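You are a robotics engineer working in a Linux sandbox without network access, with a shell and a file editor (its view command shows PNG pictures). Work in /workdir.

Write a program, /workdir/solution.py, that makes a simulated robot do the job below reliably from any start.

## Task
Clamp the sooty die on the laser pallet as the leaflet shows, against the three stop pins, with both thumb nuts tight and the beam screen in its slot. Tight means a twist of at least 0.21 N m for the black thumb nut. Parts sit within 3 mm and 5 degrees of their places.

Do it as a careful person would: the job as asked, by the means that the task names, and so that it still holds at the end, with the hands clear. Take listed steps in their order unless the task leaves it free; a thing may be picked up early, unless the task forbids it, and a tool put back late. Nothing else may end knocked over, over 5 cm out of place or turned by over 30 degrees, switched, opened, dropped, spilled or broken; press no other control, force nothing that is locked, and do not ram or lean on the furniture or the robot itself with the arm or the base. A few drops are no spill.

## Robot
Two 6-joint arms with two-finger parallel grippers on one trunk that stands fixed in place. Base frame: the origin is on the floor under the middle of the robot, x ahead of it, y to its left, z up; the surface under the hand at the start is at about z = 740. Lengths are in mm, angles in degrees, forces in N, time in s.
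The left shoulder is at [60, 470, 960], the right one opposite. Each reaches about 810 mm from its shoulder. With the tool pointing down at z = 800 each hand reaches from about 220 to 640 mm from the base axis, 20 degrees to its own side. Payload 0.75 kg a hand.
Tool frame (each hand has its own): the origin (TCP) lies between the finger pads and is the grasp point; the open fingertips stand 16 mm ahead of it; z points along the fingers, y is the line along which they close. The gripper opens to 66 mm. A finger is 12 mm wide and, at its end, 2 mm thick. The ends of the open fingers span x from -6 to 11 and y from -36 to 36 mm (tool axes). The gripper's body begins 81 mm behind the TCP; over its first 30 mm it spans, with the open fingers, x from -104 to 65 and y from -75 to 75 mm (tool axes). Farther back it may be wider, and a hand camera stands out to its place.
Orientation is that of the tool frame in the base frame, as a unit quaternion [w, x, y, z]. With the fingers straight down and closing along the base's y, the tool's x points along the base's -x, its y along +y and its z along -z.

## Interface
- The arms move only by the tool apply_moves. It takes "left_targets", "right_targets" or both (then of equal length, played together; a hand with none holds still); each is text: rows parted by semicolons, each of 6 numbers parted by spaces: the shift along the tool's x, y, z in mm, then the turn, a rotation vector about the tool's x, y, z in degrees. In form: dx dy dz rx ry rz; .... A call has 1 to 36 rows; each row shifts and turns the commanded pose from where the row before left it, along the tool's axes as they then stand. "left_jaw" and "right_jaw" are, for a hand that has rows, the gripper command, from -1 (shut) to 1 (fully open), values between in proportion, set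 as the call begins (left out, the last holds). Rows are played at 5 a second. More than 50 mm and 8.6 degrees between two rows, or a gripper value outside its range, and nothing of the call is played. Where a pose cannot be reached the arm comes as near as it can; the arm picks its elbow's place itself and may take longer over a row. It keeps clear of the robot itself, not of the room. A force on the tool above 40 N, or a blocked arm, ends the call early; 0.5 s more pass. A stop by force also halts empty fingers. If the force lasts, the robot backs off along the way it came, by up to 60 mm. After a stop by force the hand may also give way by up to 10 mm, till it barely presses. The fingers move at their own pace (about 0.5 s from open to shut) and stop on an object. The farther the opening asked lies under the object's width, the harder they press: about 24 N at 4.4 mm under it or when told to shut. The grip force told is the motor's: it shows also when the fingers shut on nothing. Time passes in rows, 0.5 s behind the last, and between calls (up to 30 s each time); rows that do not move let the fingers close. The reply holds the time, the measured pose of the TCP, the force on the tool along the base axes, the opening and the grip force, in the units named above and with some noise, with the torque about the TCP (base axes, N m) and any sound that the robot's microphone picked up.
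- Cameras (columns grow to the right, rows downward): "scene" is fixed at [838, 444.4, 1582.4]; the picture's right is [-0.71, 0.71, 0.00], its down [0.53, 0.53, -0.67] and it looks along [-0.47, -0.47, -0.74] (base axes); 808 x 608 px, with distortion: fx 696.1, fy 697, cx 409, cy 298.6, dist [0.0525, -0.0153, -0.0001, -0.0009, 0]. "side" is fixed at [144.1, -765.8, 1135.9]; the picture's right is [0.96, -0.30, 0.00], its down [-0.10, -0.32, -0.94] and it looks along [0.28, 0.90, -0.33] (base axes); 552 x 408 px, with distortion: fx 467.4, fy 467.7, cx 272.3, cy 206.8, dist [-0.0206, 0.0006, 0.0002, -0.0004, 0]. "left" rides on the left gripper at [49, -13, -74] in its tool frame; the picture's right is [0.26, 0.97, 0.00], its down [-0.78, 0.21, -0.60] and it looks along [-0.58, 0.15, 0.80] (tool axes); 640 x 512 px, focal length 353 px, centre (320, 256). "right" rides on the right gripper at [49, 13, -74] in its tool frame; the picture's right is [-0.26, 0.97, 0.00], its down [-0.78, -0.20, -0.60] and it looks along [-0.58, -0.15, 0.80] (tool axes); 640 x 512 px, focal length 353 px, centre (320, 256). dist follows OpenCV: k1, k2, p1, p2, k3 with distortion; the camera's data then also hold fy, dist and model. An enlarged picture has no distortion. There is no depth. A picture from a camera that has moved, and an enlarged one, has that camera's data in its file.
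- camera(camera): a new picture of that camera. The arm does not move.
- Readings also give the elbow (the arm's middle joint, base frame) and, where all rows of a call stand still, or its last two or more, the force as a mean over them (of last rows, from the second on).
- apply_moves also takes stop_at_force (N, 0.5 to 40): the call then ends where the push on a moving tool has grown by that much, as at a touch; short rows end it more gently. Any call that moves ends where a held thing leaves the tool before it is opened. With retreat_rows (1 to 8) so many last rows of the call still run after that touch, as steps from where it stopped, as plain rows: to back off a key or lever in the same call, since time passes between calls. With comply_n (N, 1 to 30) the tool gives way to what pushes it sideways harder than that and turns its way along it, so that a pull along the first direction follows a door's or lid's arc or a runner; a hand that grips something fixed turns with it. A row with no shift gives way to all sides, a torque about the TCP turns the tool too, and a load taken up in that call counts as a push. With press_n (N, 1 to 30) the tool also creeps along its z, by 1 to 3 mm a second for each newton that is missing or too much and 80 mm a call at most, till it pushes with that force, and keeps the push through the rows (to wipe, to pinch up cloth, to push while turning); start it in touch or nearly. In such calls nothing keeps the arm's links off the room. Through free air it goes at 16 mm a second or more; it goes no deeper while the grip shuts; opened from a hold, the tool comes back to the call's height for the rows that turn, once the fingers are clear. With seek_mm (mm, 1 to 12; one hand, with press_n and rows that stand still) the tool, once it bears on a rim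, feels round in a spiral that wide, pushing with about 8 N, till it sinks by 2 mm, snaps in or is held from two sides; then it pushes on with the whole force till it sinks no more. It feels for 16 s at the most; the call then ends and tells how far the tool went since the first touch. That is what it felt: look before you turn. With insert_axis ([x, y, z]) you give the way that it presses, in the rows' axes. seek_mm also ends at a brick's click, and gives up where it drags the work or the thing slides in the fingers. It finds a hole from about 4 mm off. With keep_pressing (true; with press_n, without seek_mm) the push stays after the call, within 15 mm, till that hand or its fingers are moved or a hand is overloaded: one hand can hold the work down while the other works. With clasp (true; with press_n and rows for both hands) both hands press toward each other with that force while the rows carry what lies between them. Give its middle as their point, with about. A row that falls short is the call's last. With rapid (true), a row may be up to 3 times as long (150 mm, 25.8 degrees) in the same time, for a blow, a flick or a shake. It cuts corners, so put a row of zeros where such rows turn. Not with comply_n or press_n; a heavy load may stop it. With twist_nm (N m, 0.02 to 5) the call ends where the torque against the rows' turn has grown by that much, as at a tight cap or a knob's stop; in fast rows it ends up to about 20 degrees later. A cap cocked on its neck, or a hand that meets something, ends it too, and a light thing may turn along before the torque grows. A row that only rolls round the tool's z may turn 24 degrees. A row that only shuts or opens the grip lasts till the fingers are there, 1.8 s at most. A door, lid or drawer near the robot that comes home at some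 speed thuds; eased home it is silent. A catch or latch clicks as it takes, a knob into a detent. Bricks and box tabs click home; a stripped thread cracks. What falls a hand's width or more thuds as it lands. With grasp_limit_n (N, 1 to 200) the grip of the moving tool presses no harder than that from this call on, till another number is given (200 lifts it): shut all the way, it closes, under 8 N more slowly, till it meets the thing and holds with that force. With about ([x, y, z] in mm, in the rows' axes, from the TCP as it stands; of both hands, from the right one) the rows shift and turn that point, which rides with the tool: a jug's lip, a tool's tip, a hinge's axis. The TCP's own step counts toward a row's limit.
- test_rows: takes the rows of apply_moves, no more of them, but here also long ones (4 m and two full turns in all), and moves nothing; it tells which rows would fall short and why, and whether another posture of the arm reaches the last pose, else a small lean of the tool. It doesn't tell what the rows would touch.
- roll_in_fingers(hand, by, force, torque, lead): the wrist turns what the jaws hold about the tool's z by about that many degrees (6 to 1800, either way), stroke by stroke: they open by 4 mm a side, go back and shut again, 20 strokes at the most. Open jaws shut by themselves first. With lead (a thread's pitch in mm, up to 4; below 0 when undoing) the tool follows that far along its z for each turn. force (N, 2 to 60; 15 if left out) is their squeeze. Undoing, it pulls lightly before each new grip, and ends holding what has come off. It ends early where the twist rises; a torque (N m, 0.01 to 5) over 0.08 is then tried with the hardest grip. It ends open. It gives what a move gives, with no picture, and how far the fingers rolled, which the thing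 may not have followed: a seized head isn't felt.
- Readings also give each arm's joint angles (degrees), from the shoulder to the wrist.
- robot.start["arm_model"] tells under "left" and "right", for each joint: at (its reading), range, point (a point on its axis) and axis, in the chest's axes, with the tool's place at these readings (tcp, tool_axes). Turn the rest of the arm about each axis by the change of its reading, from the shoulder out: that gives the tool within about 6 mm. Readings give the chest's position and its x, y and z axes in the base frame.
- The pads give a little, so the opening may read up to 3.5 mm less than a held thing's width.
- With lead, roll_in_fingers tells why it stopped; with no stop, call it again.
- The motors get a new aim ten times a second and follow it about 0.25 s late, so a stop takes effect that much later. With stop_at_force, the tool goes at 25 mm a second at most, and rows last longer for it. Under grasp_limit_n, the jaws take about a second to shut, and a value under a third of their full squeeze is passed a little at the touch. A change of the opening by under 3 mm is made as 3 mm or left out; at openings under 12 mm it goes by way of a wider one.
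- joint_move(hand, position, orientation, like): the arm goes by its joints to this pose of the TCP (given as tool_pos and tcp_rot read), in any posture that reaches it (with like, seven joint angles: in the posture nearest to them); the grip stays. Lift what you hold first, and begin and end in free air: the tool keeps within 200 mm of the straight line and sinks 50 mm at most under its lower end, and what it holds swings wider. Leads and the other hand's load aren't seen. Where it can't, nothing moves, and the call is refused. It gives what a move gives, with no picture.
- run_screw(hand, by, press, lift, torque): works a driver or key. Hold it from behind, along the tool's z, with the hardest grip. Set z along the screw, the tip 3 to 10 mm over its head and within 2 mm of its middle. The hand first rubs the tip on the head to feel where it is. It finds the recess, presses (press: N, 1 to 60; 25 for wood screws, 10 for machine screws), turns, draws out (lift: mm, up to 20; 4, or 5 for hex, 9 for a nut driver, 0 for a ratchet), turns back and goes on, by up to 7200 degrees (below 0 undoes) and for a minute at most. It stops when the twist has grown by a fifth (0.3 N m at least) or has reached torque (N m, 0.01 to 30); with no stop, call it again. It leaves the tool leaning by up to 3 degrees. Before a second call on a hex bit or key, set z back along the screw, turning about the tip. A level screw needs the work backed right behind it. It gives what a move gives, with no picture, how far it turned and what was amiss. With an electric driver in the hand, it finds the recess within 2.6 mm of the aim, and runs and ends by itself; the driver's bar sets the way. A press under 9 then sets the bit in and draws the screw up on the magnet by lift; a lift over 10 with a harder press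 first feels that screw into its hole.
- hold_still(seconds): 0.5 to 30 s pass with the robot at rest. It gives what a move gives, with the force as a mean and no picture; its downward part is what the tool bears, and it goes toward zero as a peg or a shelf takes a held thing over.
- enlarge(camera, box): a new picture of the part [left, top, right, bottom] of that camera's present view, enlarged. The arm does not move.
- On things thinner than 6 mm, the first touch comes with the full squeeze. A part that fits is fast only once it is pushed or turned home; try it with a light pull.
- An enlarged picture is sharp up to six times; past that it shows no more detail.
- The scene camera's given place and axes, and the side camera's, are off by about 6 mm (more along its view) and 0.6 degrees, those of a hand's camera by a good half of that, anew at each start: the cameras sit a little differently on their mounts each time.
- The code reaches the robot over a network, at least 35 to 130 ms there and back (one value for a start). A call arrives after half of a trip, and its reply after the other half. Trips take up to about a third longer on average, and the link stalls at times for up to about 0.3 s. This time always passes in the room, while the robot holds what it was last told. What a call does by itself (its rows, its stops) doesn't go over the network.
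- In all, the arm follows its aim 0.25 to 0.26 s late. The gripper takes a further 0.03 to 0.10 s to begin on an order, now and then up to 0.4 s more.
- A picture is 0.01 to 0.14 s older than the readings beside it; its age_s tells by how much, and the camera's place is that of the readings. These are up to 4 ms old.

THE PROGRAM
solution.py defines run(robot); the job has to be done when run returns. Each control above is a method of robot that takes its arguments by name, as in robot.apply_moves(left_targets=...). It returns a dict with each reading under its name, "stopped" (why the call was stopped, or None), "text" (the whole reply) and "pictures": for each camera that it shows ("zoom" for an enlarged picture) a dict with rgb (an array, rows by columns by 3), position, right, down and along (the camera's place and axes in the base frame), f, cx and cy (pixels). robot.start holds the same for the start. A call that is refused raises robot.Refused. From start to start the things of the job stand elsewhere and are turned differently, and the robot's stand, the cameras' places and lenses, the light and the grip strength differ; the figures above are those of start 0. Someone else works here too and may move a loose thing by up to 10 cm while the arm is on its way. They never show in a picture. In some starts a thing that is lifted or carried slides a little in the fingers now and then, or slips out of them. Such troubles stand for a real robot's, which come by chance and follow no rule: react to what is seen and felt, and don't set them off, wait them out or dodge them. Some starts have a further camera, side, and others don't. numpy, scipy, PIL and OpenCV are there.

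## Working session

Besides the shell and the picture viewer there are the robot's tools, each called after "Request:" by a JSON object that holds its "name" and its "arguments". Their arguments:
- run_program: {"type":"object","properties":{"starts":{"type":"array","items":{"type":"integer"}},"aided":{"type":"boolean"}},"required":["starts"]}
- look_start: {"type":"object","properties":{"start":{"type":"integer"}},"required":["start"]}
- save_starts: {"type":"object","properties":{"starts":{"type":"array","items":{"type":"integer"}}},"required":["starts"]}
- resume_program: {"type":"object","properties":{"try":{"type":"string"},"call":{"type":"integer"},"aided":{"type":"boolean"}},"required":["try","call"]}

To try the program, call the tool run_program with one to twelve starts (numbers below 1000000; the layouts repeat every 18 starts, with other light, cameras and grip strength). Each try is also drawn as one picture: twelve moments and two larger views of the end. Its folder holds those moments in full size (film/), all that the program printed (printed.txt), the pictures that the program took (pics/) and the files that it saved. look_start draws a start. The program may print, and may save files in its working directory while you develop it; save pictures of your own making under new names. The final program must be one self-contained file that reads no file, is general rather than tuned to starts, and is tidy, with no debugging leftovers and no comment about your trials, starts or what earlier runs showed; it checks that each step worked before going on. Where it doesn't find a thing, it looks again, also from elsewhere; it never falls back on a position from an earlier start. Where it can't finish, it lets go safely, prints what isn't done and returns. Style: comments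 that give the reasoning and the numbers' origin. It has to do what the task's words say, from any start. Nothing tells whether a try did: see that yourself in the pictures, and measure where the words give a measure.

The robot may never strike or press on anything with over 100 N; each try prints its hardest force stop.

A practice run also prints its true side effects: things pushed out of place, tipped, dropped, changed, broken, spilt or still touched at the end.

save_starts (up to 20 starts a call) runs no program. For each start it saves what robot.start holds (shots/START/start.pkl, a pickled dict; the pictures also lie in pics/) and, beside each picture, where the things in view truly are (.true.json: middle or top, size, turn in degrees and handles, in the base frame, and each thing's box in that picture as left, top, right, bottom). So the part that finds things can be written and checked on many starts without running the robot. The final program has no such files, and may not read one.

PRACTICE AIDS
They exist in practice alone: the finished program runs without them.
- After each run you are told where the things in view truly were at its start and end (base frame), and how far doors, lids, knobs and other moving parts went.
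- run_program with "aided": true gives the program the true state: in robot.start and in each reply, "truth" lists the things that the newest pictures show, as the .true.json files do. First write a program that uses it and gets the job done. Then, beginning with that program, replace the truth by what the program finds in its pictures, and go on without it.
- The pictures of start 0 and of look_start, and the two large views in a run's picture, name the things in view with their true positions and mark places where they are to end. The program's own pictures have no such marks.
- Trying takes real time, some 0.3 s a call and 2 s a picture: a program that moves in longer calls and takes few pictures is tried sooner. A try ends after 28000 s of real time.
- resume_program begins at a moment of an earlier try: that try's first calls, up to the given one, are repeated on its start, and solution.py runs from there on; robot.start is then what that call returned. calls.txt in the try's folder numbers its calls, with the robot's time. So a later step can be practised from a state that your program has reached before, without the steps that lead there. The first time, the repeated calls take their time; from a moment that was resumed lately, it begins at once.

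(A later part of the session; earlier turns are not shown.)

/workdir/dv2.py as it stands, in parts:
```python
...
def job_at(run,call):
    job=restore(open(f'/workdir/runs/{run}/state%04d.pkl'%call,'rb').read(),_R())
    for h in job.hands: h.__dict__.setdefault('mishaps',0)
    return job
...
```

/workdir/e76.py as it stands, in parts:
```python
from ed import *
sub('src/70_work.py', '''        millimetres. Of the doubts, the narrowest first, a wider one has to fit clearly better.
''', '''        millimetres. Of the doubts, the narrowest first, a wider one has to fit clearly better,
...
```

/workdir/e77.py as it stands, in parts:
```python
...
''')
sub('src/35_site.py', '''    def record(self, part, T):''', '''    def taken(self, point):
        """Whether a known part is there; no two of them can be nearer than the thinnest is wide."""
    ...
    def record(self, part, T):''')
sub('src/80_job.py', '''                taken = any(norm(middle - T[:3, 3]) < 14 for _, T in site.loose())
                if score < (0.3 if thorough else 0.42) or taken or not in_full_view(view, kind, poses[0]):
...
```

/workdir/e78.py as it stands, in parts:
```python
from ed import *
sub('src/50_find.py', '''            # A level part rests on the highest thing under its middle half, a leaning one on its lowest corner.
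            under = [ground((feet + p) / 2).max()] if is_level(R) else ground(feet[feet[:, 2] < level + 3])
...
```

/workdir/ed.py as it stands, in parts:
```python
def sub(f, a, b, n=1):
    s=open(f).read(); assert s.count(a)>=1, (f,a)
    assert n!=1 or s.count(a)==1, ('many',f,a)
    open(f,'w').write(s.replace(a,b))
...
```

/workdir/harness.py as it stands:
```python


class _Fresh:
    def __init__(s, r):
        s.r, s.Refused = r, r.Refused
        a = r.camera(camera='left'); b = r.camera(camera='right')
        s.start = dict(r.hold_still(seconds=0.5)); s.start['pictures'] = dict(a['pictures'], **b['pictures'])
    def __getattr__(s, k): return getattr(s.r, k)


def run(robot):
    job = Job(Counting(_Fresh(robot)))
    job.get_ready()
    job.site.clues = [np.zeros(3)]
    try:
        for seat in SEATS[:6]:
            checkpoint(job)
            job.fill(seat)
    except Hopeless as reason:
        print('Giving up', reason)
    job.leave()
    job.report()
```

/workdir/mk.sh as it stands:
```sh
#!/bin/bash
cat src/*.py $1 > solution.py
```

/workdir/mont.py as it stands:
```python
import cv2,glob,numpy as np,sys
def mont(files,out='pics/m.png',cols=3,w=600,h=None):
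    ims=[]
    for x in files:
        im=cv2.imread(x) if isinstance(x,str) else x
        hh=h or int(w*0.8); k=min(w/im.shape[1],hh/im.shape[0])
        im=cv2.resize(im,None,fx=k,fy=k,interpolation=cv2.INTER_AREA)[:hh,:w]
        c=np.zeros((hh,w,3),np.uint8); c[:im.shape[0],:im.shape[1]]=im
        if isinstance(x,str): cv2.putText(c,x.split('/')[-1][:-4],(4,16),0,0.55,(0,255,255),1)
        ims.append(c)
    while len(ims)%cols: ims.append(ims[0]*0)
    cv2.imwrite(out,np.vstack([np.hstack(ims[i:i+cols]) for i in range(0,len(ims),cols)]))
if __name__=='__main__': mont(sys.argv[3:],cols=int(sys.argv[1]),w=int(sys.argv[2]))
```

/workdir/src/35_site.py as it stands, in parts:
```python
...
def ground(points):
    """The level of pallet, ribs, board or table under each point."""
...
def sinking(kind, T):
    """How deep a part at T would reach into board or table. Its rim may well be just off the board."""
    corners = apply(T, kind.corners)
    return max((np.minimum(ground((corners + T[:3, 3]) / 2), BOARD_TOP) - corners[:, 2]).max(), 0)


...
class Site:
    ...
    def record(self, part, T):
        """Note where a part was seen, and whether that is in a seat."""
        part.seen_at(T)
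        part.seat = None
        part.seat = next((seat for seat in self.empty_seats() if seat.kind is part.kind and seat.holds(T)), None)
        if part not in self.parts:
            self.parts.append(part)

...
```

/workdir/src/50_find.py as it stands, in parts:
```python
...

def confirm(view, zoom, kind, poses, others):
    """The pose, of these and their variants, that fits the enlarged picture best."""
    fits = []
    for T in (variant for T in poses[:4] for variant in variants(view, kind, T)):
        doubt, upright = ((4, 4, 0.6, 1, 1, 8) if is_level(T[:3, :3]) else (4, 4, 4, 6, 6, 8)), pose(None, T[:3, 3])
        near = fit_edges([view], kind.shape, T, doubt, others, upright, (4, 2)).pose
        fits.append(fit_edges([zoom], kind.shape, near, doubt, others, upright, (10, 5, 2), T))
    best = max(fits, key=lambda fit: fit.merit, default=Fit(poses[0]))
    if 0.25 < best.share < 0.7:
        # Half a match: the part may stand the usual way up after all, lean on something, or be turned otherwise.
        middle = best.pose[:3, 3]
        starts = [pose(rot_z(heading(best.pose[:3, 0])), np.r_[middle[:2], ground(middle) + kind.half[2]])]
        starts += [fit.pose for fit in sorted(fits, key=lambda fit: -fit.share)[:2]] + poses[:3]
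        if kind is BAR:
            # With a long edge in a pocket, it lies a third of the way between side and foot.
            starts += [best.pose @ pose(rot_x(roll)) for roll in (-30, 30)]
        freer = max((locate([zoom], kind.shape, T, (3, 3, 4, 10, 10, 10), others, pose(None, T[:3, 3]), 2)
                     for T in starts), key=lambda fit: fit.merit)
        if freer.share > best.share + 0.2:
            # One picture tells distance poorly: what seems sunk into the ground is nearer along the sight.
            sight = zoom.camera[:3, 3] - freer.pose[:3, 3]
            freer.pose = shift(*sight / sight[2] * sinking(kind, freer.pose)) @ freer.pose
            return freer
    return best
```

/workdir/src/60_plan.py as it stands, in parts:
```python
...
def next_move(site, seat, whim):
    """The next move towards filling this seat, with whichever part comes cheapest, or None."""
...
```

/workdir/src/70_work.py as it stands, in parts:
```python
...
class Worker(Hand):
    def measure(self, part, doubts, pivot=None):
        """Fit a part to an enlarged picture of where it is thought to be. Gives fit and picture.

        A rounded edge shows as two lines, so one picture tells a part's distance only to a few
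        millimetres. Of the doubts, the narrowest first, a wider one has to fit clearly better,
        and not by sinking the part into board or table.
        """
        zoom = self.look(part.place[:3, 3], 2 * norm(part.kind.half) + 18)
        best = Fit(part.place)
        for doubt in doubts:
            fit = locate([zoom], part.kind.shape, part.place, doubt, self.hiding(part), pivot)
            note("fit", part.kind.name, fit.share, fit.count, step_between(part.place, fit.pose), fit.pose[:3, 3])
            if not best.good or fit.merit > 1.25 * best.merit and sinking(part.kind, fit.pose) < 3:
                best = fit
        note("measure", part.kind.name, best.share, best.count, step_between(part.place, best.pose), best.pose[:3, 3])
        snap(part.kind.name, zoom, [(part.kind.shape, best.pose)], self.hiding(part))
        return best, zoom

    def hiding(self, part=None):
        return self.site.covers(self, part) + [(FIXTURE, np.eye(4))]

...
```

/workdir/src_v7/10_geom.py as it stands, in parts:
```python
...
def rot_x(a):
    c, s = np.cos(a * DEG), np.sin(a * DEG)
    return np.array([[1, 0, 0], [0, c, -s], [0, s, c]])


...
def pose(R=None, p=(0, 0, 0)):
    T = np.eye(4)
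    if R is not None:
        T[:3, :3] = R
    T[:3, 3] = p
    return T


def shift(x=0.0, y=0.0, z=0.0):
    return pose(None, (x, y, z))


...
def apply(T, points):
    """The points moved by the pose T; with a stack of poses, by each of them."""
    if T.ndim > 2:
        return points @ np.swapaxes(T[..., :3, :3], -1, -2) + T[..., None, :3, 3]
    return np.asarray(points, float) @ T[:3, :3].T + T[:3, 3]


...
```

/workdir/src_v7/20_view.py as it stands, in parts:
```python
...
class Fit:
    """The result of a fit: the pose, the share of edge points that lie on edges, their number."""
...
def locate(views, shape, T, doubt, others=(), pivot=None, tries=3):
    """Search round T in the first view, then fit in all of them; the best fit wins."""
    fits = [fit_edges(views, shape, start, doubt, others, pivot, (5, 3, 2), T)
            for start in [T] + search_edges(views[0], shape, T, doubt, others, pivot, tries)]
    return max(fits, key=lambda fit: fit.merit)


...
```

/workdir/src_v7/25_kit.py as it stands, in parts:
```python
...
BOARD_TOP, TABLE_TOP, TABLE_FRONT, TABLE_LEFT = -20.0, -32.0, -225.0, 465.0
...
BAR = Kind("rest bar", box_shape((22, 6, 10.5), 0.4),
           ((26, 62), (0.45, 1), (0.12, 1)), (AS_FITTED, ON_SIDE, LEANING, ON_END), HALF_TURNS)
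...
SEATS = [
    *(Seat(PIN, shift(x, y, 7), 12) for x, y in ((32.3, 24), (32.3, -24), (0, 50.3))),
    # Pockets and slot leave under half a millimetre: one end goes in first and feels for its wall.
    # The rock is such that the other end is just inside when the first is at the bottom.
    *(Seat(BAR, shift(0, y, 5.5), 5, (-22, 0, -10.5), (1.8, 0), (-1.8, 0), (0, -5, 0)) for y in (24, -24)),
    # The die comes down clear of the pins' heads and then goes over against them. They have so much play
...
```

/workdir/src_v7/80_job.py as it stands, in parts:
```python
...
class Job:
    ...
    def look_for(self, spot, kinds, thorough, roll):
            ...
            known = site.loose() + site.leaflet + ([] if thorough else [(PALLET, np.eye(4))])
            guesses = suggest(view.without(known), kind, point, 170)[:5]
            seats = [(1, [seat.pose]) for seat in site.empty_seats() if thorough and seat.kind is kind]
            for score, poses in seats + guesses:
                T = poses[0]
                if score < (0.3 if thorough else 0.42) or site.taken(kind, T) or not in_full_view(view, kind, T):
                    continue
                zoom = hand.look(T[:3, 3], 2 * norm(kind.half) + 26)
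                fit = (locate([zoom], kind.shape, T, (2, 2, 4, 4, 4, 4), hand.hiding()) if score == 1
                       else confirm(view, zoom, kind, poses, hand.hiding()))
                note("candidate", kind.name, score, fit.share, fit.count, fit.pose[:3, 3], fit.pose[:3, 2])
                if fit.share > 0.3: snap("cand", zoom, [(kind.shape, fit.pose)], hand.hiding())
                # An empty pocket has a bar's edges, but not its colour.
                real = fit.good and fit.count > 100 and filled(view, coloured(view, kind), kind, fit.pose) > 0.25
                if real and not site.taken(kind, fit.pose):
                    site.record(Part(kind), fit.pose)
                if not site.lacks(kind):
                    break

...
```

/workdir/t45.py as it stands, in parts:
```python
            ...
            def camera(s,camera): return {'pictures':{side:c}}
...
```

```bash
cd /workdir && cat > e79.py <<'EOF'
from ed import *
sub('src/35_site.py','''    """How deep a part at T would reach into board or table. Its rim may well be just off the board."""
    corners = apply(T, kind.corners)
    return max((np.minimum(ground((corners + T[:3, 3]) / 2), BOARD_TOP) - corners[:, 2]).max(), 0)
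''','''    """How deep a part at T would reach into what is under it. Its rim may well be just off the board,
    and on the pallet it may be as low as in its seat."""
    corners = apply(T, kind.corners)
    under = ground((corners + T[:3, 3]) / 2)
    lowest = min(0, *(seat.lead[2] for seat in SEATS if seat.kind is kind))
    floor = np.where((under == 0) & (ground(corners) == 0), lowest, np.minimum(under, BOARD_TOP))
    return max((floor - corners[:, 2]).max(), 0)
''')
sub('src/50_find.py','''def confirm(view, zoom, kind, poses, others):''','''def unsunk(zoom, kind, fit):
    """One picture tells distance poorly: what seems sunk into the ground is nearer along the sight."""
    sight = zoom.camera[:3, 3] - fit.pose[:3, 3]
    fit.pose = shift(*sight / sight[2] * sinking(kind, fit.pose)) @ fit.pose
    return fit


def in_seat(zoom, kind, T, others):
    """The fit of a part in or near its seat at T. Half a match won't do: it may lie there quite otherwise."""
    fit = locate([zoom], kind.shape, T, (2, 2, 4, 4, 4, 4), others)
    return unsunk(zoom, kind, fit) if fit.share > kind.shape.least_share + 0.15 else Fit(T)


def confirm(view, zoom, kind, poses, others):''')
sub('src/50_find.py','''            # One picture tells distance poorly: what seems sunk into the ground is nearer along the sight.
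            sight = zoom.camera[:3, 3] - freer.pose[:3, 3]
            freer.pose = shift(*sight / sight[2] * sinking(kind, freer.pose)) @ freer.pose
            return freer
''','''            return unsunk(zoom, kind, freer)
''')
sub('src/80_job.py','''                fit = (locate([zoom], kind.shape, T, (2, 2, 4, 4, 4, 4), hand.hiding()) if score == 1
                       else confirm(view, zoom, kind, poses, hand.hiding()))
''','''                others = hand.hiding()
                fit = in_seat(zoom, kind, T, others) if score == 1 else confirm(view, zoom, kind, poses, others)
''')
sub('src/70_work.py','and not by sinking the part into board or table.','and not by sinking the part into the ground.')
EOF
python e79.py && cat > t78.py <<'EOF'
exec(open('dv.py').read())
import time
for k,s in enumerate(SEATS): print(s, sinking(s.kind,s.pose), sinking(s.kind,shift(z=-4)@s.pose))
run='020_start51'
cs=[int(f[-8:-4]) for f in sorted(glob.glob(f'runs/{run}/state*'))]
for z in (1.57,3.5,5.4):
  for y in (-22.5,-21,-20):
    job=job_at(run,cs[5]); site=job.site
    for h in job.hands: h.q=h.goal=h.parking
    bar=[p for p in site.parts if p.seat is SEATS[4]][0]
    site.record(bar,pose(rot_x(120),(1.6,y,z))); t=time.time()
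    m=next_move(site,SEATS[4],0)
    print(z,y,round(sinking(BAR,bar.pose),1),'%.1fs'%(time.time()-t),m and (m.hand.side,m.part.kind.name,round(m.cost,1),str(m.seat),round(m.grasp.width,1),(m.start@m.grasp.tool)[:3,3],(m.start@m.grasp.tool)[:3,2],m.end[:3,3],m.end[:3,2]))
EOF
python t78.py
# which wider fits on the pallet would now be refused?
grep -hE " measure " runs/02[01]*/notes.txt | python -c "
import sys,re
low={'stop pin':7,'rest bar':5.5,'heel post':14.5,'beam screen':22}
n=0
for l in sys.stdin:
    m=re.search(r'measure ([a-z ]+) ([\d.]+) (\d+) \[(.*?)\] \[(.*?)\]',l)
    if not m: continue
    p=[float(x) for x in m[5].split()]
    if m[1] in low and abs(p[0])<62 and abs(p[1])<120:
        n+=1
        if p[2]<low[m[1]]-2: print(l.strip()[:150])
print(n)"
```

```text
the stop pin at (32, 24) on the pallet 0.0 4.0
the stop pin at (32, -24) on the pallet 0.0 4.0
the stop pin at (0, 50) on the pallet 0.0 4.0
the rest bar at (0, 24) on the pallet 0 3.880000000000001
the rest bar at (0, -24) on the pallet 0 3.880000000000001
the die at (0, 0) on the pallet 0 0
the heel post at (0, 100) on the pallet 0.0 4.0
the heel post at (0, -100) on the pallet 0.0 4.0
the strap clamp at (0, 72) on the pallet 0 0
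the strap clamp at (0, -72) on the pallet 0 0
the thumb nut at (0, 70) on the pallet 0 0
the thumb nut at (0, -70) on the pallet 0 0
the beam screen at (52, 0) on the pallet 0 3.895000000000003
1.57 -22.5 3.7 7.4s None
1.57 -21 3.7 7.3s None
1.57 -20 3.7 7.1s None
3.5 -22.5 1.8 7.6s None
3.5 -21 1.8 8.0s None
3.5 -20 1.8 7.3s None
5.4 -22.5 0 7.9s ('left', 'rest bar', np.float64(17.7), 'the rest bar at (-124, 70) on the pallet', np.float64(23.9), array([ -5.62, -22.5 ,  20.23]), array([ 0.64, -0.  , -0.77]), array([-124.  ,   70.  ,    1.88]), array([-0.5 ,  0.87,  0.  ]))
5.4 -21 0 7.8s ('left', 'rest bar', np.float64(17.7), 'the rest bar at (-124, 70) on the pallet', np.float64(23.9), array([ -5.62, -21.  ,  20.23]), array([ 0.64, -0.  , -0.77]), array([-124.  ,   70.  ,    1.88]), array([-0.5 ,  0.87,  0.  ]))
5.4 -20 0 8.0s ('left', 'rest bar', np.float64(17.7), 'the rest bar at (-112, 260) on the pallet', np.float64(23.9), array([ -5.62, -20.  ,  20.23]), array([ 0.64, -0.  , -0.77]), array([-112.  ,  260.  ,    1.88]), array([ 0.87, -0.5 , -0.  ]))
540
```

```bash
cd /workdir && ./mk.sh harness.py && python -c "import ast;ast.parse(open('solution.py').read())"
```

```text
(no output)
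```

Request:
{"name": "resume_program", "arguments": {"try": "022_start123", "call": 260}}

```text
start 123: the program ran to its end; ended at 1726 s after 686 calls; force stops 0; side effects: none; picture: runs/025_start123/film.png
truly, at the start (base frame, mm): stop pin middle [545.0, 459.0, 759.0], turned -116.0 degrees; stop pin middle [621.0, 391.0, 759.0], turned 106.0 degrees; stop pin middle [562.0, 253.0, 771.0], turned -90.0 degrees; sooty die middle [476.0, -136.0, 761.0], turned 102.0 degrees; rest bar middle [487.0, 353.0, 762.0], turned 118.0 degrees; heel post middle [589.0, 429.0, 767.0], turned 158.0 degrees; strap clamp middle [410.0, -15.0, 766.0], turned -90.0 degrees; rest bar middle [465.0, 416.0, 750.0], turned 82.0 degrees; heel post middle [616.0, 343.0, 767.0], turned -129.0 degrees; strap clamp middle [410.0, -148.0, 766.0], turned -90.0 degrees; beam screen middle [572.0, -148.0, 787.0], turned -90.0 degrees; black thumb nut middle [410.0, 219.0, 759.0], turned 109.0 degrees; black thumb nut middle [393.0, 97.0, 759.0], turned -171.0 degrees; cream kit board middle [482.0, 80.0, 754.0], turned -90.0 degrees; laser pallet middle [524.0, 80.0, 794.0], turned -90.0 degrees
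truly, at the end (base frame, mm): stop pin middle [557.0, 56.0, 779.0], turned -115.0 degrees; stop pin middle [525.0, 130.0, 779.0], turned 96.0 degrees; stop pin middle [557.0, 104.0, 779.0], turned 139.0 degrees; sooty die middle [476.0, -136.0, 761.0], turned 102.0 degrees; rest bar middle [524.0, 104.0, 777.0], turned -90.0 degrees; heel post middle [589.0, 429.0, 767.0], turned 158.0 degrees; strap clamp middle [410.0, -15.0, 766.0], turned -90.0 degrees; rest bar middle [524.0, 56.0, 777.0], turned -90.0 degrees; heel post middle [616.0, 343.0, 767.0], turned -129.0 degrees; strap clamp middle [413.0, -79.0, 758.0], turned 30.0 degrees; beam screen middle [572.0, -148.0, 787.0], turned -90.0 degrees; black thumb nut middle [410.0, 219.0, 759.0], turned 109.0 degrees; black thumb nut middle [393.0, 97.0, 759.0], turned -171.0 degrees
Giving up the die at (0, 0) on the pallet keeps going wrong
Not done: the die at (0, 0) on the pallet is not in place; the heel post at (0, 100) on the pallet is not in place; the heel post at (0, -100) on the pallet is not in place; the strap clamp at (0, 72) on the pallet is not in place; the strap clamp at (0, -72) on the pallet is not in place; the thumb nut at (0, 70) on the pallet is not in place; the thumb nut at (0, -70) on the pallet is not in place; the beam screen at (52, 0) on the pallet is not in place; a thumb nut is not tight; a thumb nut is not tight
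```

```bash
cd /workdir; grep -nE "MOVE|TROUBLE|PLACED|GIVE|candidate die|measure die|LOOK.*die" runs/025_start123/notes.txt | cut -c1-170; cat runs/025_start123/printed.txt | head -30; grep -E "die" runs/022_start123/printed.txt | head -3
```

```text
16:   94   19 LOOK left [0. 0. 0.] ['stop pin', 'rest bar', 'heel post', 'thumb nut', 'strap clamp', 'beam screen', 'die']
40:  137   36 candidate die 1 0.00 0 [ 0.3  0.3 25. ] [0. 0. 1.]
42:  140   36 LOOK left [85.  0.  0.] ['heel post', 'thumb nut', 'strap clamp', 'beam screen', 'die']
52:  163   44 LOOK left [42.5  73.61  0.  ] ['heel post', 'thumb nut', 'strap clamp', 'beam screen', 'die']
64:  190   54 LOOK left [-42.5   73.61   0.  ] ['heel post', 'thumb nut', 'strap clamp', 'beam screen', 'die']
77:  228   72 candidate die 1 0.00 0 [ 0.3  0.3 25. ] [0. 0. 1.]
79:  231   73 LOOK left [-85.   0.   0.] ['heel post', 'thumb nut', 'strap clamp', 'beam screen', 'die']
90:  257   83 candidate die 1 0.00 0 [ 0.3  0.3 25. ] [0. 0. 1.]
92:  262   83 LOOK left [-42.5  -73.61   0.  ] ['heel post', 'thumb nut', 'strap clamp', 'beam screen', 'die']
103:  302   98 candidate die 1 0.00 0 [ 0.3  0.3 25. ] [0. 0. 1.]
105:  307   98 LOOK left [ 42.5  -73.61   0.  ] ['heel post', 'thumb nut', 'strap clamp', 'beam screen', 'die']
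123:  353  115 candidate die 1 0.00 0 [ 0.3  0.3 25. ] [0. 0. 1.]
124:  355  116 candidate die 0.53 0.92 272 [ -47.76 -216.11  -11.2 ] [-0.  0. -1.]
160:  415  137 MOVE left rest bar 17.68 the rest bar at (-124, 70) on the pallet [ -0.62 -21.03   5.67] [ 51.34  52.58  67.76 -49.24  45.63  82.87] [ 61.02  58.43  64.48 
190:  463  142 PLACED rest bar None [ 0.11  0.23  0.56  0.01 -0.2  -1.37]
191:  466  145 MOVE left rest bar 14.59 the rest bar at (-40, 220) on the pallet [-124.48   70.37    1.88] [ 43.32  38.29  86.93  -2.13  57.53 -16.48] [ 22.63  36.52  90.
220:  505  150 PLACED rest bar None [-0.63  0.01 -0.39 -0.06 -0.11  0.23]
221:  505  150 MOVE left rest bar 4.87 the rest bar at (0, -24) on the pallet [-40.01 219.61   1.88] [ 0.82 42.6  99.19 61.27 62.09 46.17] [ 51.09  53.23  66.24 -48.58  4
259:  573  156 PLACED rest bar the rest bar at (0, -24) on the pallet [-0.09 -0.02 -0.47  0.76  1.26 -0.97]
261:  579  162 MOVE right strap clamp 5.99 the strap clamp at (-15, -290) on the pallet [-113.13 -227.87   -6.12] [ 41.61  38.42  87.72   0.66  55.41 136.11] [ 30.06  48.
290:  636  168 PLACED strap clamp None [-0.2   0.37 -1.2   0.28  0.61 -0.27]
291:  642  174 MOVE right strap clamp 6.25 the strap clamp at (-124, -160) on the pallet [ -15.42 -289.99  -14.12] [ 29.48  46.51  73.63  -0.07  61.73 -25.39] [ 47.86  46
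319:  693  179 PLACED strap clamp None [ 1.05 -0.87  0.96 -0.05  0.55 -0.11]
320:  698  184 MOVE right strap clamp 6.25 the strap clamp at (-40, -290) on the pallet [-124.48 -158.73  -14.12] [47.01 47.54 71.49  0.55 62.72 81.71] [30.34 45.77 75.14
350:  751  189 PLACED strap clamp None [-0.43 -0.24 -0.33 -1.4   0.37  0.09]
351:  755  193 MOVE right strap clamp 6.25 the strap clamp at (-124, -160) on the pallet [ -39.57 -289.76  -14.12] [30.32 45.89 74.88  0.26 61.14 34.86] [46.85 47.41 71.7
382:  801  198 PLACED strap clamp None [-0.16 -0.4  -0.59  0.28  0.23  0.13]
383:  806  203 MOVE right strap clamp 6.25 the strap clamp at (-40, -290) on the pallet [-123.66 -159.74  -14.12] [46.84 47.41 71.73  0.52 62.53 81.21] [30.31 45.76 75.15
411:  849  208 PLACED strap clamp None [ 0.49  0.08 -0.34 -1.18  0.39  0.08]
412:  856  214 MOVE right strap clamp 6.25 the strap clamp at (-124, -160) on the pallet [ -40.49 -290.08  -14.12] [30.33 45.7  75.26  0.27 60.92 34.85] [46.85 47.34 71.8
442:  905  219 PLACED strap clamp None [-0.44  0.47 -0.01 -0.49  0.07  0.  ]
443:  909  224 MOVE right strap clamp 6.25 the strap clamp at (-15, -290) on the pallet [-123.85 -160.63  -14.12] [ 47.87  46.99  72.58  -0.14  61.84 -97.33] [ 29.48  46.
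473:  966  229 PLACED strap clamp None [ 1.01 -0.39 -0.3   1.58 -0.17  0.13]
474:  972  235 MOVE right strap clamp 6.25 the strap clamp at (-112, -160) on the pallet [ -14.16 -289.32  -14.12] [ 29.47  46.78  73.08  -0.06  62.   -25.83] [47.63 47.3
505: 1026  241 PLACED strap clamp None [ 1.39 -0.06 -0.93  0.12  0.51  0.09]
506: 1033  247 MOVE right strap clamp 6.25 the strap clamp at (-40, -290) on the pallet [-110.76 -159.35  -14.12] [47.57 47.61 71.27  0.29 63.   22.17] [  30.95   44.29  
534: 1082  253 PLACED strap clamp None [-0.13 -0.87 -0.53 -0.63  0.64 -0.04]
535: 1089  259 MOVE right strap clamp 6.25 the strap clamp at (-124, -160) on the pallet [ -39.87 -289.13  -14.12] [30.4  45.85 74.97  0.31 61.08 35.08] [46.87 47.35 71.8
564: 1139  265 PLACED strap clamp None [ 0.05  0.21 -0.59  0.29  0.18 -0.1 ]
565: 1144  269 MOVE right strap clamp 6.25 the strap clamp at (-40, -290) on the pallet [-124.15 -160.16  -14.12] [46.86 47.29 71.96  0.52 62.39 81.45] [30.31 45.79 75.08
594: 1191  274 PLACED strap clamp None [ 0.04 -1.09 -0.64 -1.15  1.04  0.09]
595: 1197  280 MOVE right strap clamp 6.25 the strap clamp at (-124, -160) on the pallet [ -40.04 -288.91  -14.12] [30.42 45.89 74.9   0.26 61.1  34.95] [46.86 47.36 71.8
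625: 1245  285 PLACED strap clamp None [ 0.02  0.44 -0.66  0.34  0.2  -0.16]
626: 1251  291 MOVE right strap clamp 6.25 the strap clamp at (-40, -290) on the pallet [-124.23 -160.37  -14.12] [46.82 47.22 72.1   0.53 62.3  81.44] [30.28 45.8  75.07
655: 1299  296 PLACED strap clamp None [ 0.01 -0.51 -0.24 -1.15  0.48 -0.04]
656: 1304  301 MOVE right strap clamp 6.25 the strap clamp at (-124, -160) on the pallet [ -40.01 -289.49  -14.12] [30.34 45.85 75.01  0.29 61.03 34.98] [46.85 47.34 71.8
685: 1354  307 PLACED strap clamp None [ 0.15  1.02 -0.55  0.19  0.14 -0.17]
686: 1360  313 MOVE right strap clamp 6.25 the strap clamp at (-40, -290) on the pallet [-124.64 -160.81  -14.12] [46.84 47.07 72.38  0.55 62.14 81.46] [30.29 45.77 75.13
715: 1413  319 PLACED strap clamp None [-0.14 -0.08 -0.31 -1.33  0.4   0.05]
716: 1420  326 MOVE right strap clamp 6.25 the strap clamp at (-124, -160) on the pallet [ -39.86 -289.92  -14.12] [30.31 45.83 75.04  0.3  61.   34.81] [46.86 47.32 71.9
749: 1479  332 PLACED strap clamp None [ 0.47  0.28 -0.07 -0.58  0.06 -0.04]
750: 1487  339 MOVE right strap clamp 6.25 the strap clamp at (-15, -290) on the pallet [-124.55 -160.01  -14.12] [ 47.98  46.95  72.64  -0.17  61.8  -97.19] [ 29.47  46.
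779: 1537  345 PLACED strap clamp None [ 0.48 -0.93 -0.28  1.6  -0.15 -0.08]
780: 1543  351 MOVE right strap clamp 6.25 the strap clamp at (-112, -160) on the pallet [ -13.96 -290.05  -14.12] [ 29.38  46.79  73.08  -0.04  61.98 -25.75] [47.61 47.3
810: 1589  356 PLACED strap clamp None [ 2.08  0.32 -0.94  0.12  0.53  0.07]
Giving up the die at (0, 0) on the pallet keeps going wrong
Not done: the die at (0, 0) on the pallet is not in place; the heel post at (0, 100) on the pallet is not in place; the heel post at (0, -100) on the pallet is not in place; the strap clamp at (0, 72) on the pallet is not in place; the strap clamp at (0, -72) on the pallet is not in place; the thumb nut at (0, 70) on the pallet is not in place; the thumb nut at (0, -70) on the pallet is not in place; the beam screen at (52, 0) on the pallet is not in place; a thumb nut is not tight; a thumb nut is not tight
Not done: the rest bar at (0, -24) on the pallet is not in place; the die at (0, 0) on the pallet is not in place; the heel post at (0, 100) on the pallet is not in place; the heel post at (0, -100) on the pallet is not in place; the strap clamp at (0, 72) on the pallet is not in place; the strap clamp at (0, -72) on the pallet is not in place; the thumb nut at (0, 70) on the pallet is not in place; the thumb nut at (0, -70) on the pallet is not in place; the beam screen at (52, 0) on the pallet is not in place; a thumb nut is not tight; a thumb nut is not tight
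```

View /workdir/runs/025_start123/film.png

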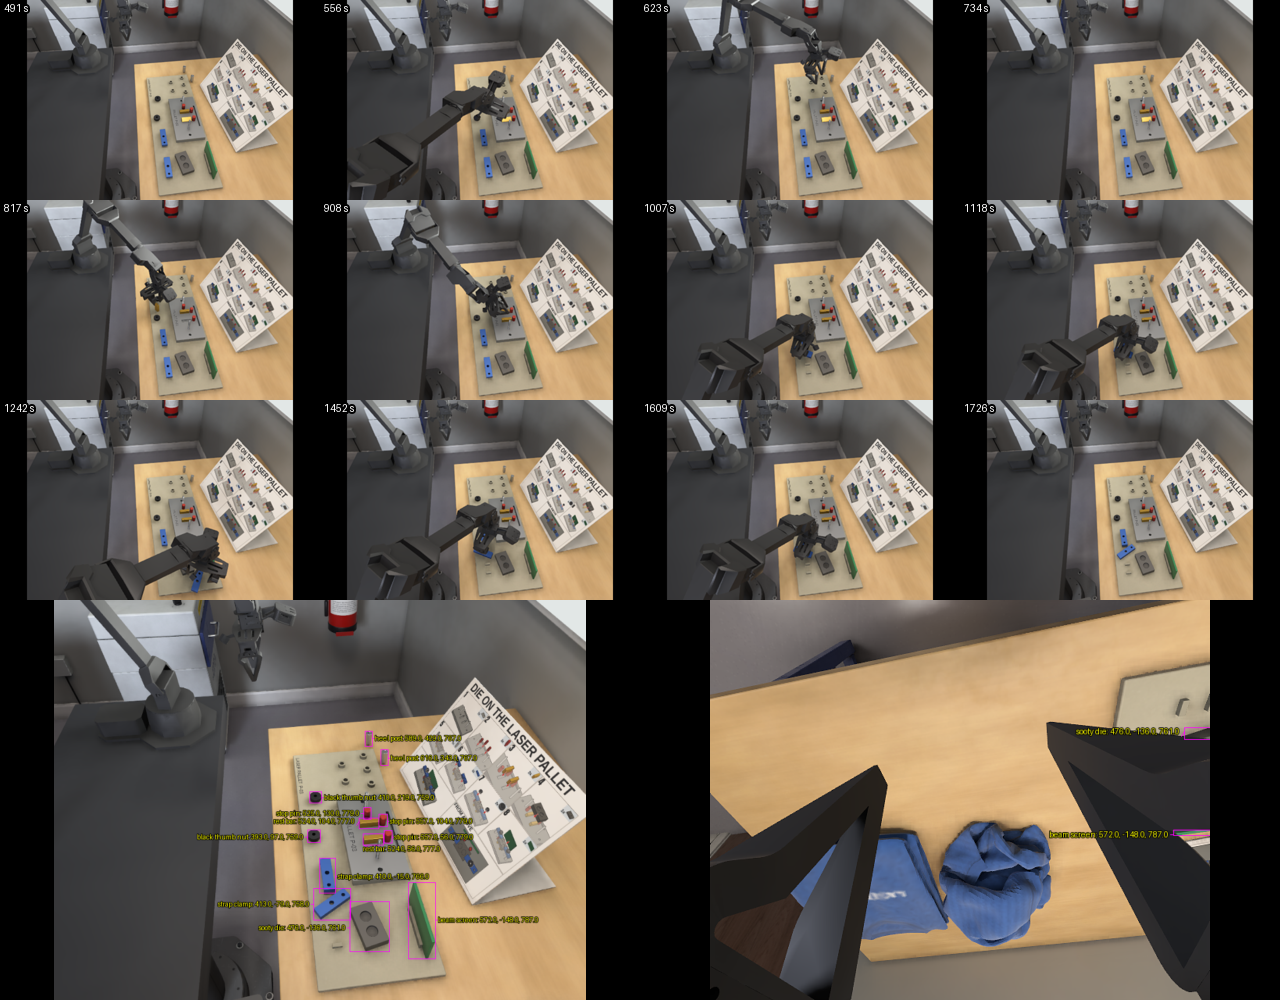

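```bash
cd /workdir && sed -n 120,128p runs/025_start123/notes.txt | cut -c1-150; ls runs/025_start123 | head -80 | tr '\n' ' '; grep -hE "candidate die" runs/01[5-9]*/notes.txt runs/02[01]*/notes.txt | awk '$6>0.5' | cut -c1-110 | sort -k6 -n | head -70
```

```text
  345  112 candidate strap clamp 1 0.00 0 [  0.  -72.3  40. ] [0. 0. 1.]
  348  113 candidate beam screen 1 0.75 263 [38.51  3.61 22.96] [0.24 0.04 0.97]
  348  113 snap 23 cand
  353  115 candidate die 1 0.00 0 [ 0.3  0.3 25. ] [0. 0. 1.]
  355  116 candidate die 0.53 0.92 272 [ -47.76 -216.11  -11.2 ] [-0.  0. -1.]
  355  116 snap 24 cand
  360  116 calibrate left 0.87 892 [ 0.45  0.31  0.76  0.01 -0.04  0.08] [0.56 0.54 0.55 0.11 0.13 0.11]
  360  116 LOOK left (-130, 50) ['thumb nut']
  360  116 snap 25 wide
calls.txt film film.png notes.txt pics printed.txt s001_wide.jpg s002_cand.jpg s003_cand.jpg s004_cand.jpg s005_cand.jpg s006_cand.jpg s007_cand.jpg s008_wide.jpg s009_wide.jpg s010_cand.jpg s011_wide.jpg s012_cand.jpg s013_cand.jpg s014_wide.jpg s015_cand.jpg s016_wide.jpg s017_cand.jpg s018_wide.jpg s019_cand.jpg s020_cand.jpg s021_cand.jpg s022_cand.jpg s023_cand.jpg s024_cand.jpg s025_wide.jpg s026_cand.jpg s027_wide.jpg s028_wide.jpg s029_cand.jpg s030_cand.jpg s031_wide.jpg s032_cand.jpg s033_wide.jpg s034_cand.jpg s035_wide.jpg s036_cand.jpg s037_rest_bar.jpg s038_rest_bar.jpg s039_rest_bar.jpg s040_rest_bar.jpg s041_rest_bar.jpg s042_rest_bar.jpg s043_rest_bar.jpg s044_rest_bar.jpg s045_rest_bar.jpg s046_rest_bar.jpg s047_rest_bar.jpg s048_rest_bar.jpg s049_strap_clamp.jpg s050_strap_clamp.jpg s051_strap_clamp.jpg s052_strap_clamp.jpg s053_strap_clamp.jpg s054_strap_clamp.jpg s055_strap_clamp.jpg s056_strap_clamp.jpg s057_strap_clamp.jpg s058_strap_clamp.jpg s059_strap_clamp.jpg s060_strap_clamp.jpg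 s061_strap_clamp.jpg s062_strap_clamp.jpg s063_strap_clamp.jpg s064_strap_clamp.jpg s065_strap_clamp.jpg s066_strap_clamp.jpg s067_strap_clamp.jpg s068_strap_clamp.jpg s069_strap_clamp.jpg s070_strap_clamp.jpg s071_strap_clamp.jpg s072_strap_clamp.jpg s073_strap_clamp.jpg s074_strap_clamp.jpg   384   66 candidate die 0.52 0.58 273 [136.51 508.48 -20.76] [ 0.28 -0.24 -0.93]
  249   40 candidate die 0.85 0.76 413 [ -30.38 -228.21  -10.7 ] [0.01 0.   1.  ]
 1168  114 candidate die 0.66 0.76 415 [-124.81   90.54  -12.87] [0.   0.01 1.  ]
  273   42 candidate die 0.84 0.78 425 [ -30.49 -228.38  -10.83] [0.01 0.   1.  ]
  378   49 candidate die 0.77 0.78 435 [ -34.13 -249.6   -11.78] [0. 0. 1.]
  419   50 candidate die 0.72 0.78 438 [   1.02 -293.35  -10.82] [ 0.01 -0.    1.  ]
  252   39 candidate die 0.80 0.79 428 [ -30.19 -228.17  -10.69] [0.01 0.   1.  ]
  269   44 candidate die 0.72 0.79 444 [   1.   -293.27  -10.81] [ 0.01 -0.    1.  ]
  285   47 candidate die 0.76 0.79 439 [ -34.16 -249.57  -11.7 ] [-0.  0.  1.]
  345   39 candidate die 0.84 0.79 426 [ -29.43 -228.14  -11.08] [0.01 0.   1.  ]
  231   38 candidate die 0.82 0.80 433 [ -30.03 -228.29  -11.02] [0.01 0.   1.  ]
  324   38 candidate die 0.85 0.80 518 [ -29.11 -227.85  -12.03] [0.   0.01 1.  ]
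  127   26 candidate die 0.78 0.81 453 [ -34.01 -249.37  -12.04] [ 0. -0.  1.]
  192   32 candidate die 0.85 0.81 440 [ -30.09 -228.29  -11.01] [0.01 0.   1.  ]
  240   39 candidate die 0.81 0.81 441 [ -56.16 -179.98  -10.66] [ 0.01 -0.    1.  ]
  286   45 candidate die 0.73 0.81 430 [ -27.22 -180.04  -11.94] [0.01 0.   1.  ]
  327   47 candidate die 0.84 0.81 440 [ -29.87 -228.05  -10.79] [0.01 0.   1.  ]
  404   46 candidate die 0.75 0.81 443 [ -56.15 -180.28  -10.63] [ 0.01 -0.01  1.  ]
  404   49 candidate die 0.66 0.81 407 [ -28.04 -279.07  -10.6 ] [ 0.   -0.01  1.  ]
  289   46 candidate die 0.69 0.82 505 [ -39.19 -304.61  -10.54] [0.01 0.01 1.  ]
  331   41 candidate die 0.83 0.82 445 [ -29.81 -228.3   -11.28] [0.01 0.   1.  ]
  350   44 candidate die 0.58 0.82 414 [ -28.07 -279.12  -10.56] [ 0.   -0.01  1.  ]
  364   50 candidate die 0.76 0.82 456 [ -34.19 -249.48  -11.6 ] [0. 0. 1.]
  375   47 candidate die 0.76 0.82 448 [ -56.12 -180.52  -10.65] [ 0.01 -0.01  1.  ]
  439   51 candidate die 0.79 0.82 456 [ -34.24 -249.65  -11.74] [ 0. -0.  1.]
  245   37 candidate die 0.74 0.83 466 [ -27.12 -179.95  -11.97] [0. 0. 1.]
  284   45 candidate die 0.84 0.83 452 [ -30.12 -228.19  -10.7 ] [0.01 0.   1.  ]
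  303   39 candidate die 0.80 0.83 460 [ -24.46 -183.93  -11.56] [0.01 0.   1.  ]
  344   49 candidate die 0.80 0.83 467 [ -24.42 -184.01  -11.72] [0.01 0.   1.  ]
  391   52 candidate die 0.77 0.83 464 [ -34.35 -249.69  -11.68] [0. 0. 1.]
  402   46 candidate die 0.74 0.83 447 [ -24.57 -184.46  -11.45] [0.01 0.   1.  ]
  130   24 candidate die 0.78 0.84 458 [ -56.08 -180.38  -10.72] [ 0.01 -0.    1.  ]
  152   32 candidate die 0.80 0.84 473 [ -29.63 -227.91  -11.78] [0.01 0.   1.  ]
  255   37 candidate die 0.64 0.84 444 [  -9.72 -183.23  -11.13] [0.   0.01 1.  ]
  298   47 candidate die 0.83 0.84 456 [ -30.52 -228.35  -10.79] [0.01 0.   1.  ]
  421   48 candidate die 0.77 0.85 476 [ -27.44 -180.14  -11.85] [0. 0. 1.]
  146   25 candidate die 0.85 0.86 468 [ -30.11 -228.18  -10.78] [0.01 0.   1.  ]
  255   39 candidate die 0.74 0.86 486 [ -31.99 -304.39  -10.71] [0.02 0.   1.  ]
  296   48 candidate die 0.79 0.86 468 [ -47.71 -216.1   -11.02] [0.01 0.01 1.  ]
  307   47 candidate die 0.81 0.86 472 [ -47.81 -216.34  -11.15] [0.01 0.01 1.  ]
  326   43 candidate die 0.65 0.86 429 [  -9.51 -183.26  -11.25] [0.01 0.   1.  ]
  368   53 candidate die 0.74 0.86 480 [ -29.72 -227.84  -11.59] [ 0.01 -0.    1.  ]
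  388   54 candidate die 0.84 0.86 467 [ -30.13 -228.21  -10.55] [0.01 0.   1.  ]
  392   48 candidate die 0.83 0.86 468 [ -29.99 -228.21  -11.14] [0.01 0.   1.  ]
  419   46 candidate die 0.84 0.86 467 [ -30.51 -228.15  -10.85] [0.01 0.   1.  ]
  443   50 candidate die 0.76 0.86 489 [ -32.08 -304.45  -10.59] [0.02 0.   1.  ]
  920   94 candidate die 0.86 0.86 462 [ -27.26 -270.48  -11.26] [ 0.   -0.01  1.  ]
  280   45 candidate die 0.82 0.87 479 [ -47.87 -215.81  -10.85] [0.01 0.01 1.  ]
  326   44 candidate die 0.74 0.87 487 [ -27.48 -180.02  -11.64] [-0.   -0.01  1.  ]
  355   43 candidate die 0.72 0.87 530 [ -32.   -304.56  -10.54] [0.02 0.   1.  ]
  366   50 candidate die 0.74 0.87 494 [ -27.48 -279.4   -11.58] [0.01 0.01 1.  ]
  301   45 candidate die 0.75 0.88 497 [   0.88 -293.63  -10.76] [ 0.01 -0.    1.  ]
  332   41 candidate die 0.66 0.88 461 [  -9.55 -183.29  -11.4 ] [0.01 0.   1.  ]
  460   56 candidate die 0.84 0.88 477 [ -30.2  -227.98  -10.65] [0.01 0.   1.  ]
  281   37 candidate die 0.70 0.90 486 [ -29.39 -228.98  -11.85] [0.01 0.   1.  ]
  325   44 candidate die 0.77 0.90 486 [ -29.35 -228.91  -11.69] [0. 0. 1.]
  263   40 candidate die 0.69 0.91 472 [  -9.95 -183.38  -10.51] [ 0.01 -0.    1.  ]
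  370   41 candidate die 0.69 0.91 489 [ -29.67 -229.06  -11.77] [0.01 0.   1.  ]
  361   46 candidate die 0.74 0.92 516 [   0.93 -293.54  -10.73] [ 0.01 -0.    1.  ]
  405   56 candidate die 0.68 0.92 514 [ -39.12 -304.47  -10.43] [0.02 0.01 1.  ]
  214   32 candidate die 0.77 0.93 499 [ -29.73 -228.83  -11.56] [0. 0. 1.]
  782  107 candidate die 0.74 0.93 657 [-194.5   -16.2   -23.61] [ 0.01 -0.    1.  ]
  322   49 candidate die 0.67 0.94 573 [ -38.99 -304.54  -10.61] [0.02 0.01 1.  ]
  269   42 candidate die 0.85 1.00 441 [ -30.28 -228.09  -10.7 ] [-0.01  0.   -1.  ]
  282   43 candidate die 0.84 1.00 451 [ -30.01 -228.43  -10.58] [-0.01  0.   -1.  ]
  300   40 candidate die 0.88 1.00 451 [ -29.71 -228.31  -10.48] [-0.01 -0.   -1.  ]
  406   54 candidate die 0.70 1.00 410 [ -39.18 -304.55  -10.39] [-0.01 -0.   -1.  ]
```

```bash
cd /workdir && python mont.py 2 600 runs/025_start123/s019_cand.jpg runs/025_start123/s024_cand.jpg runs/025_start123/s018_wide.jpg
```

```text
(no output)
```

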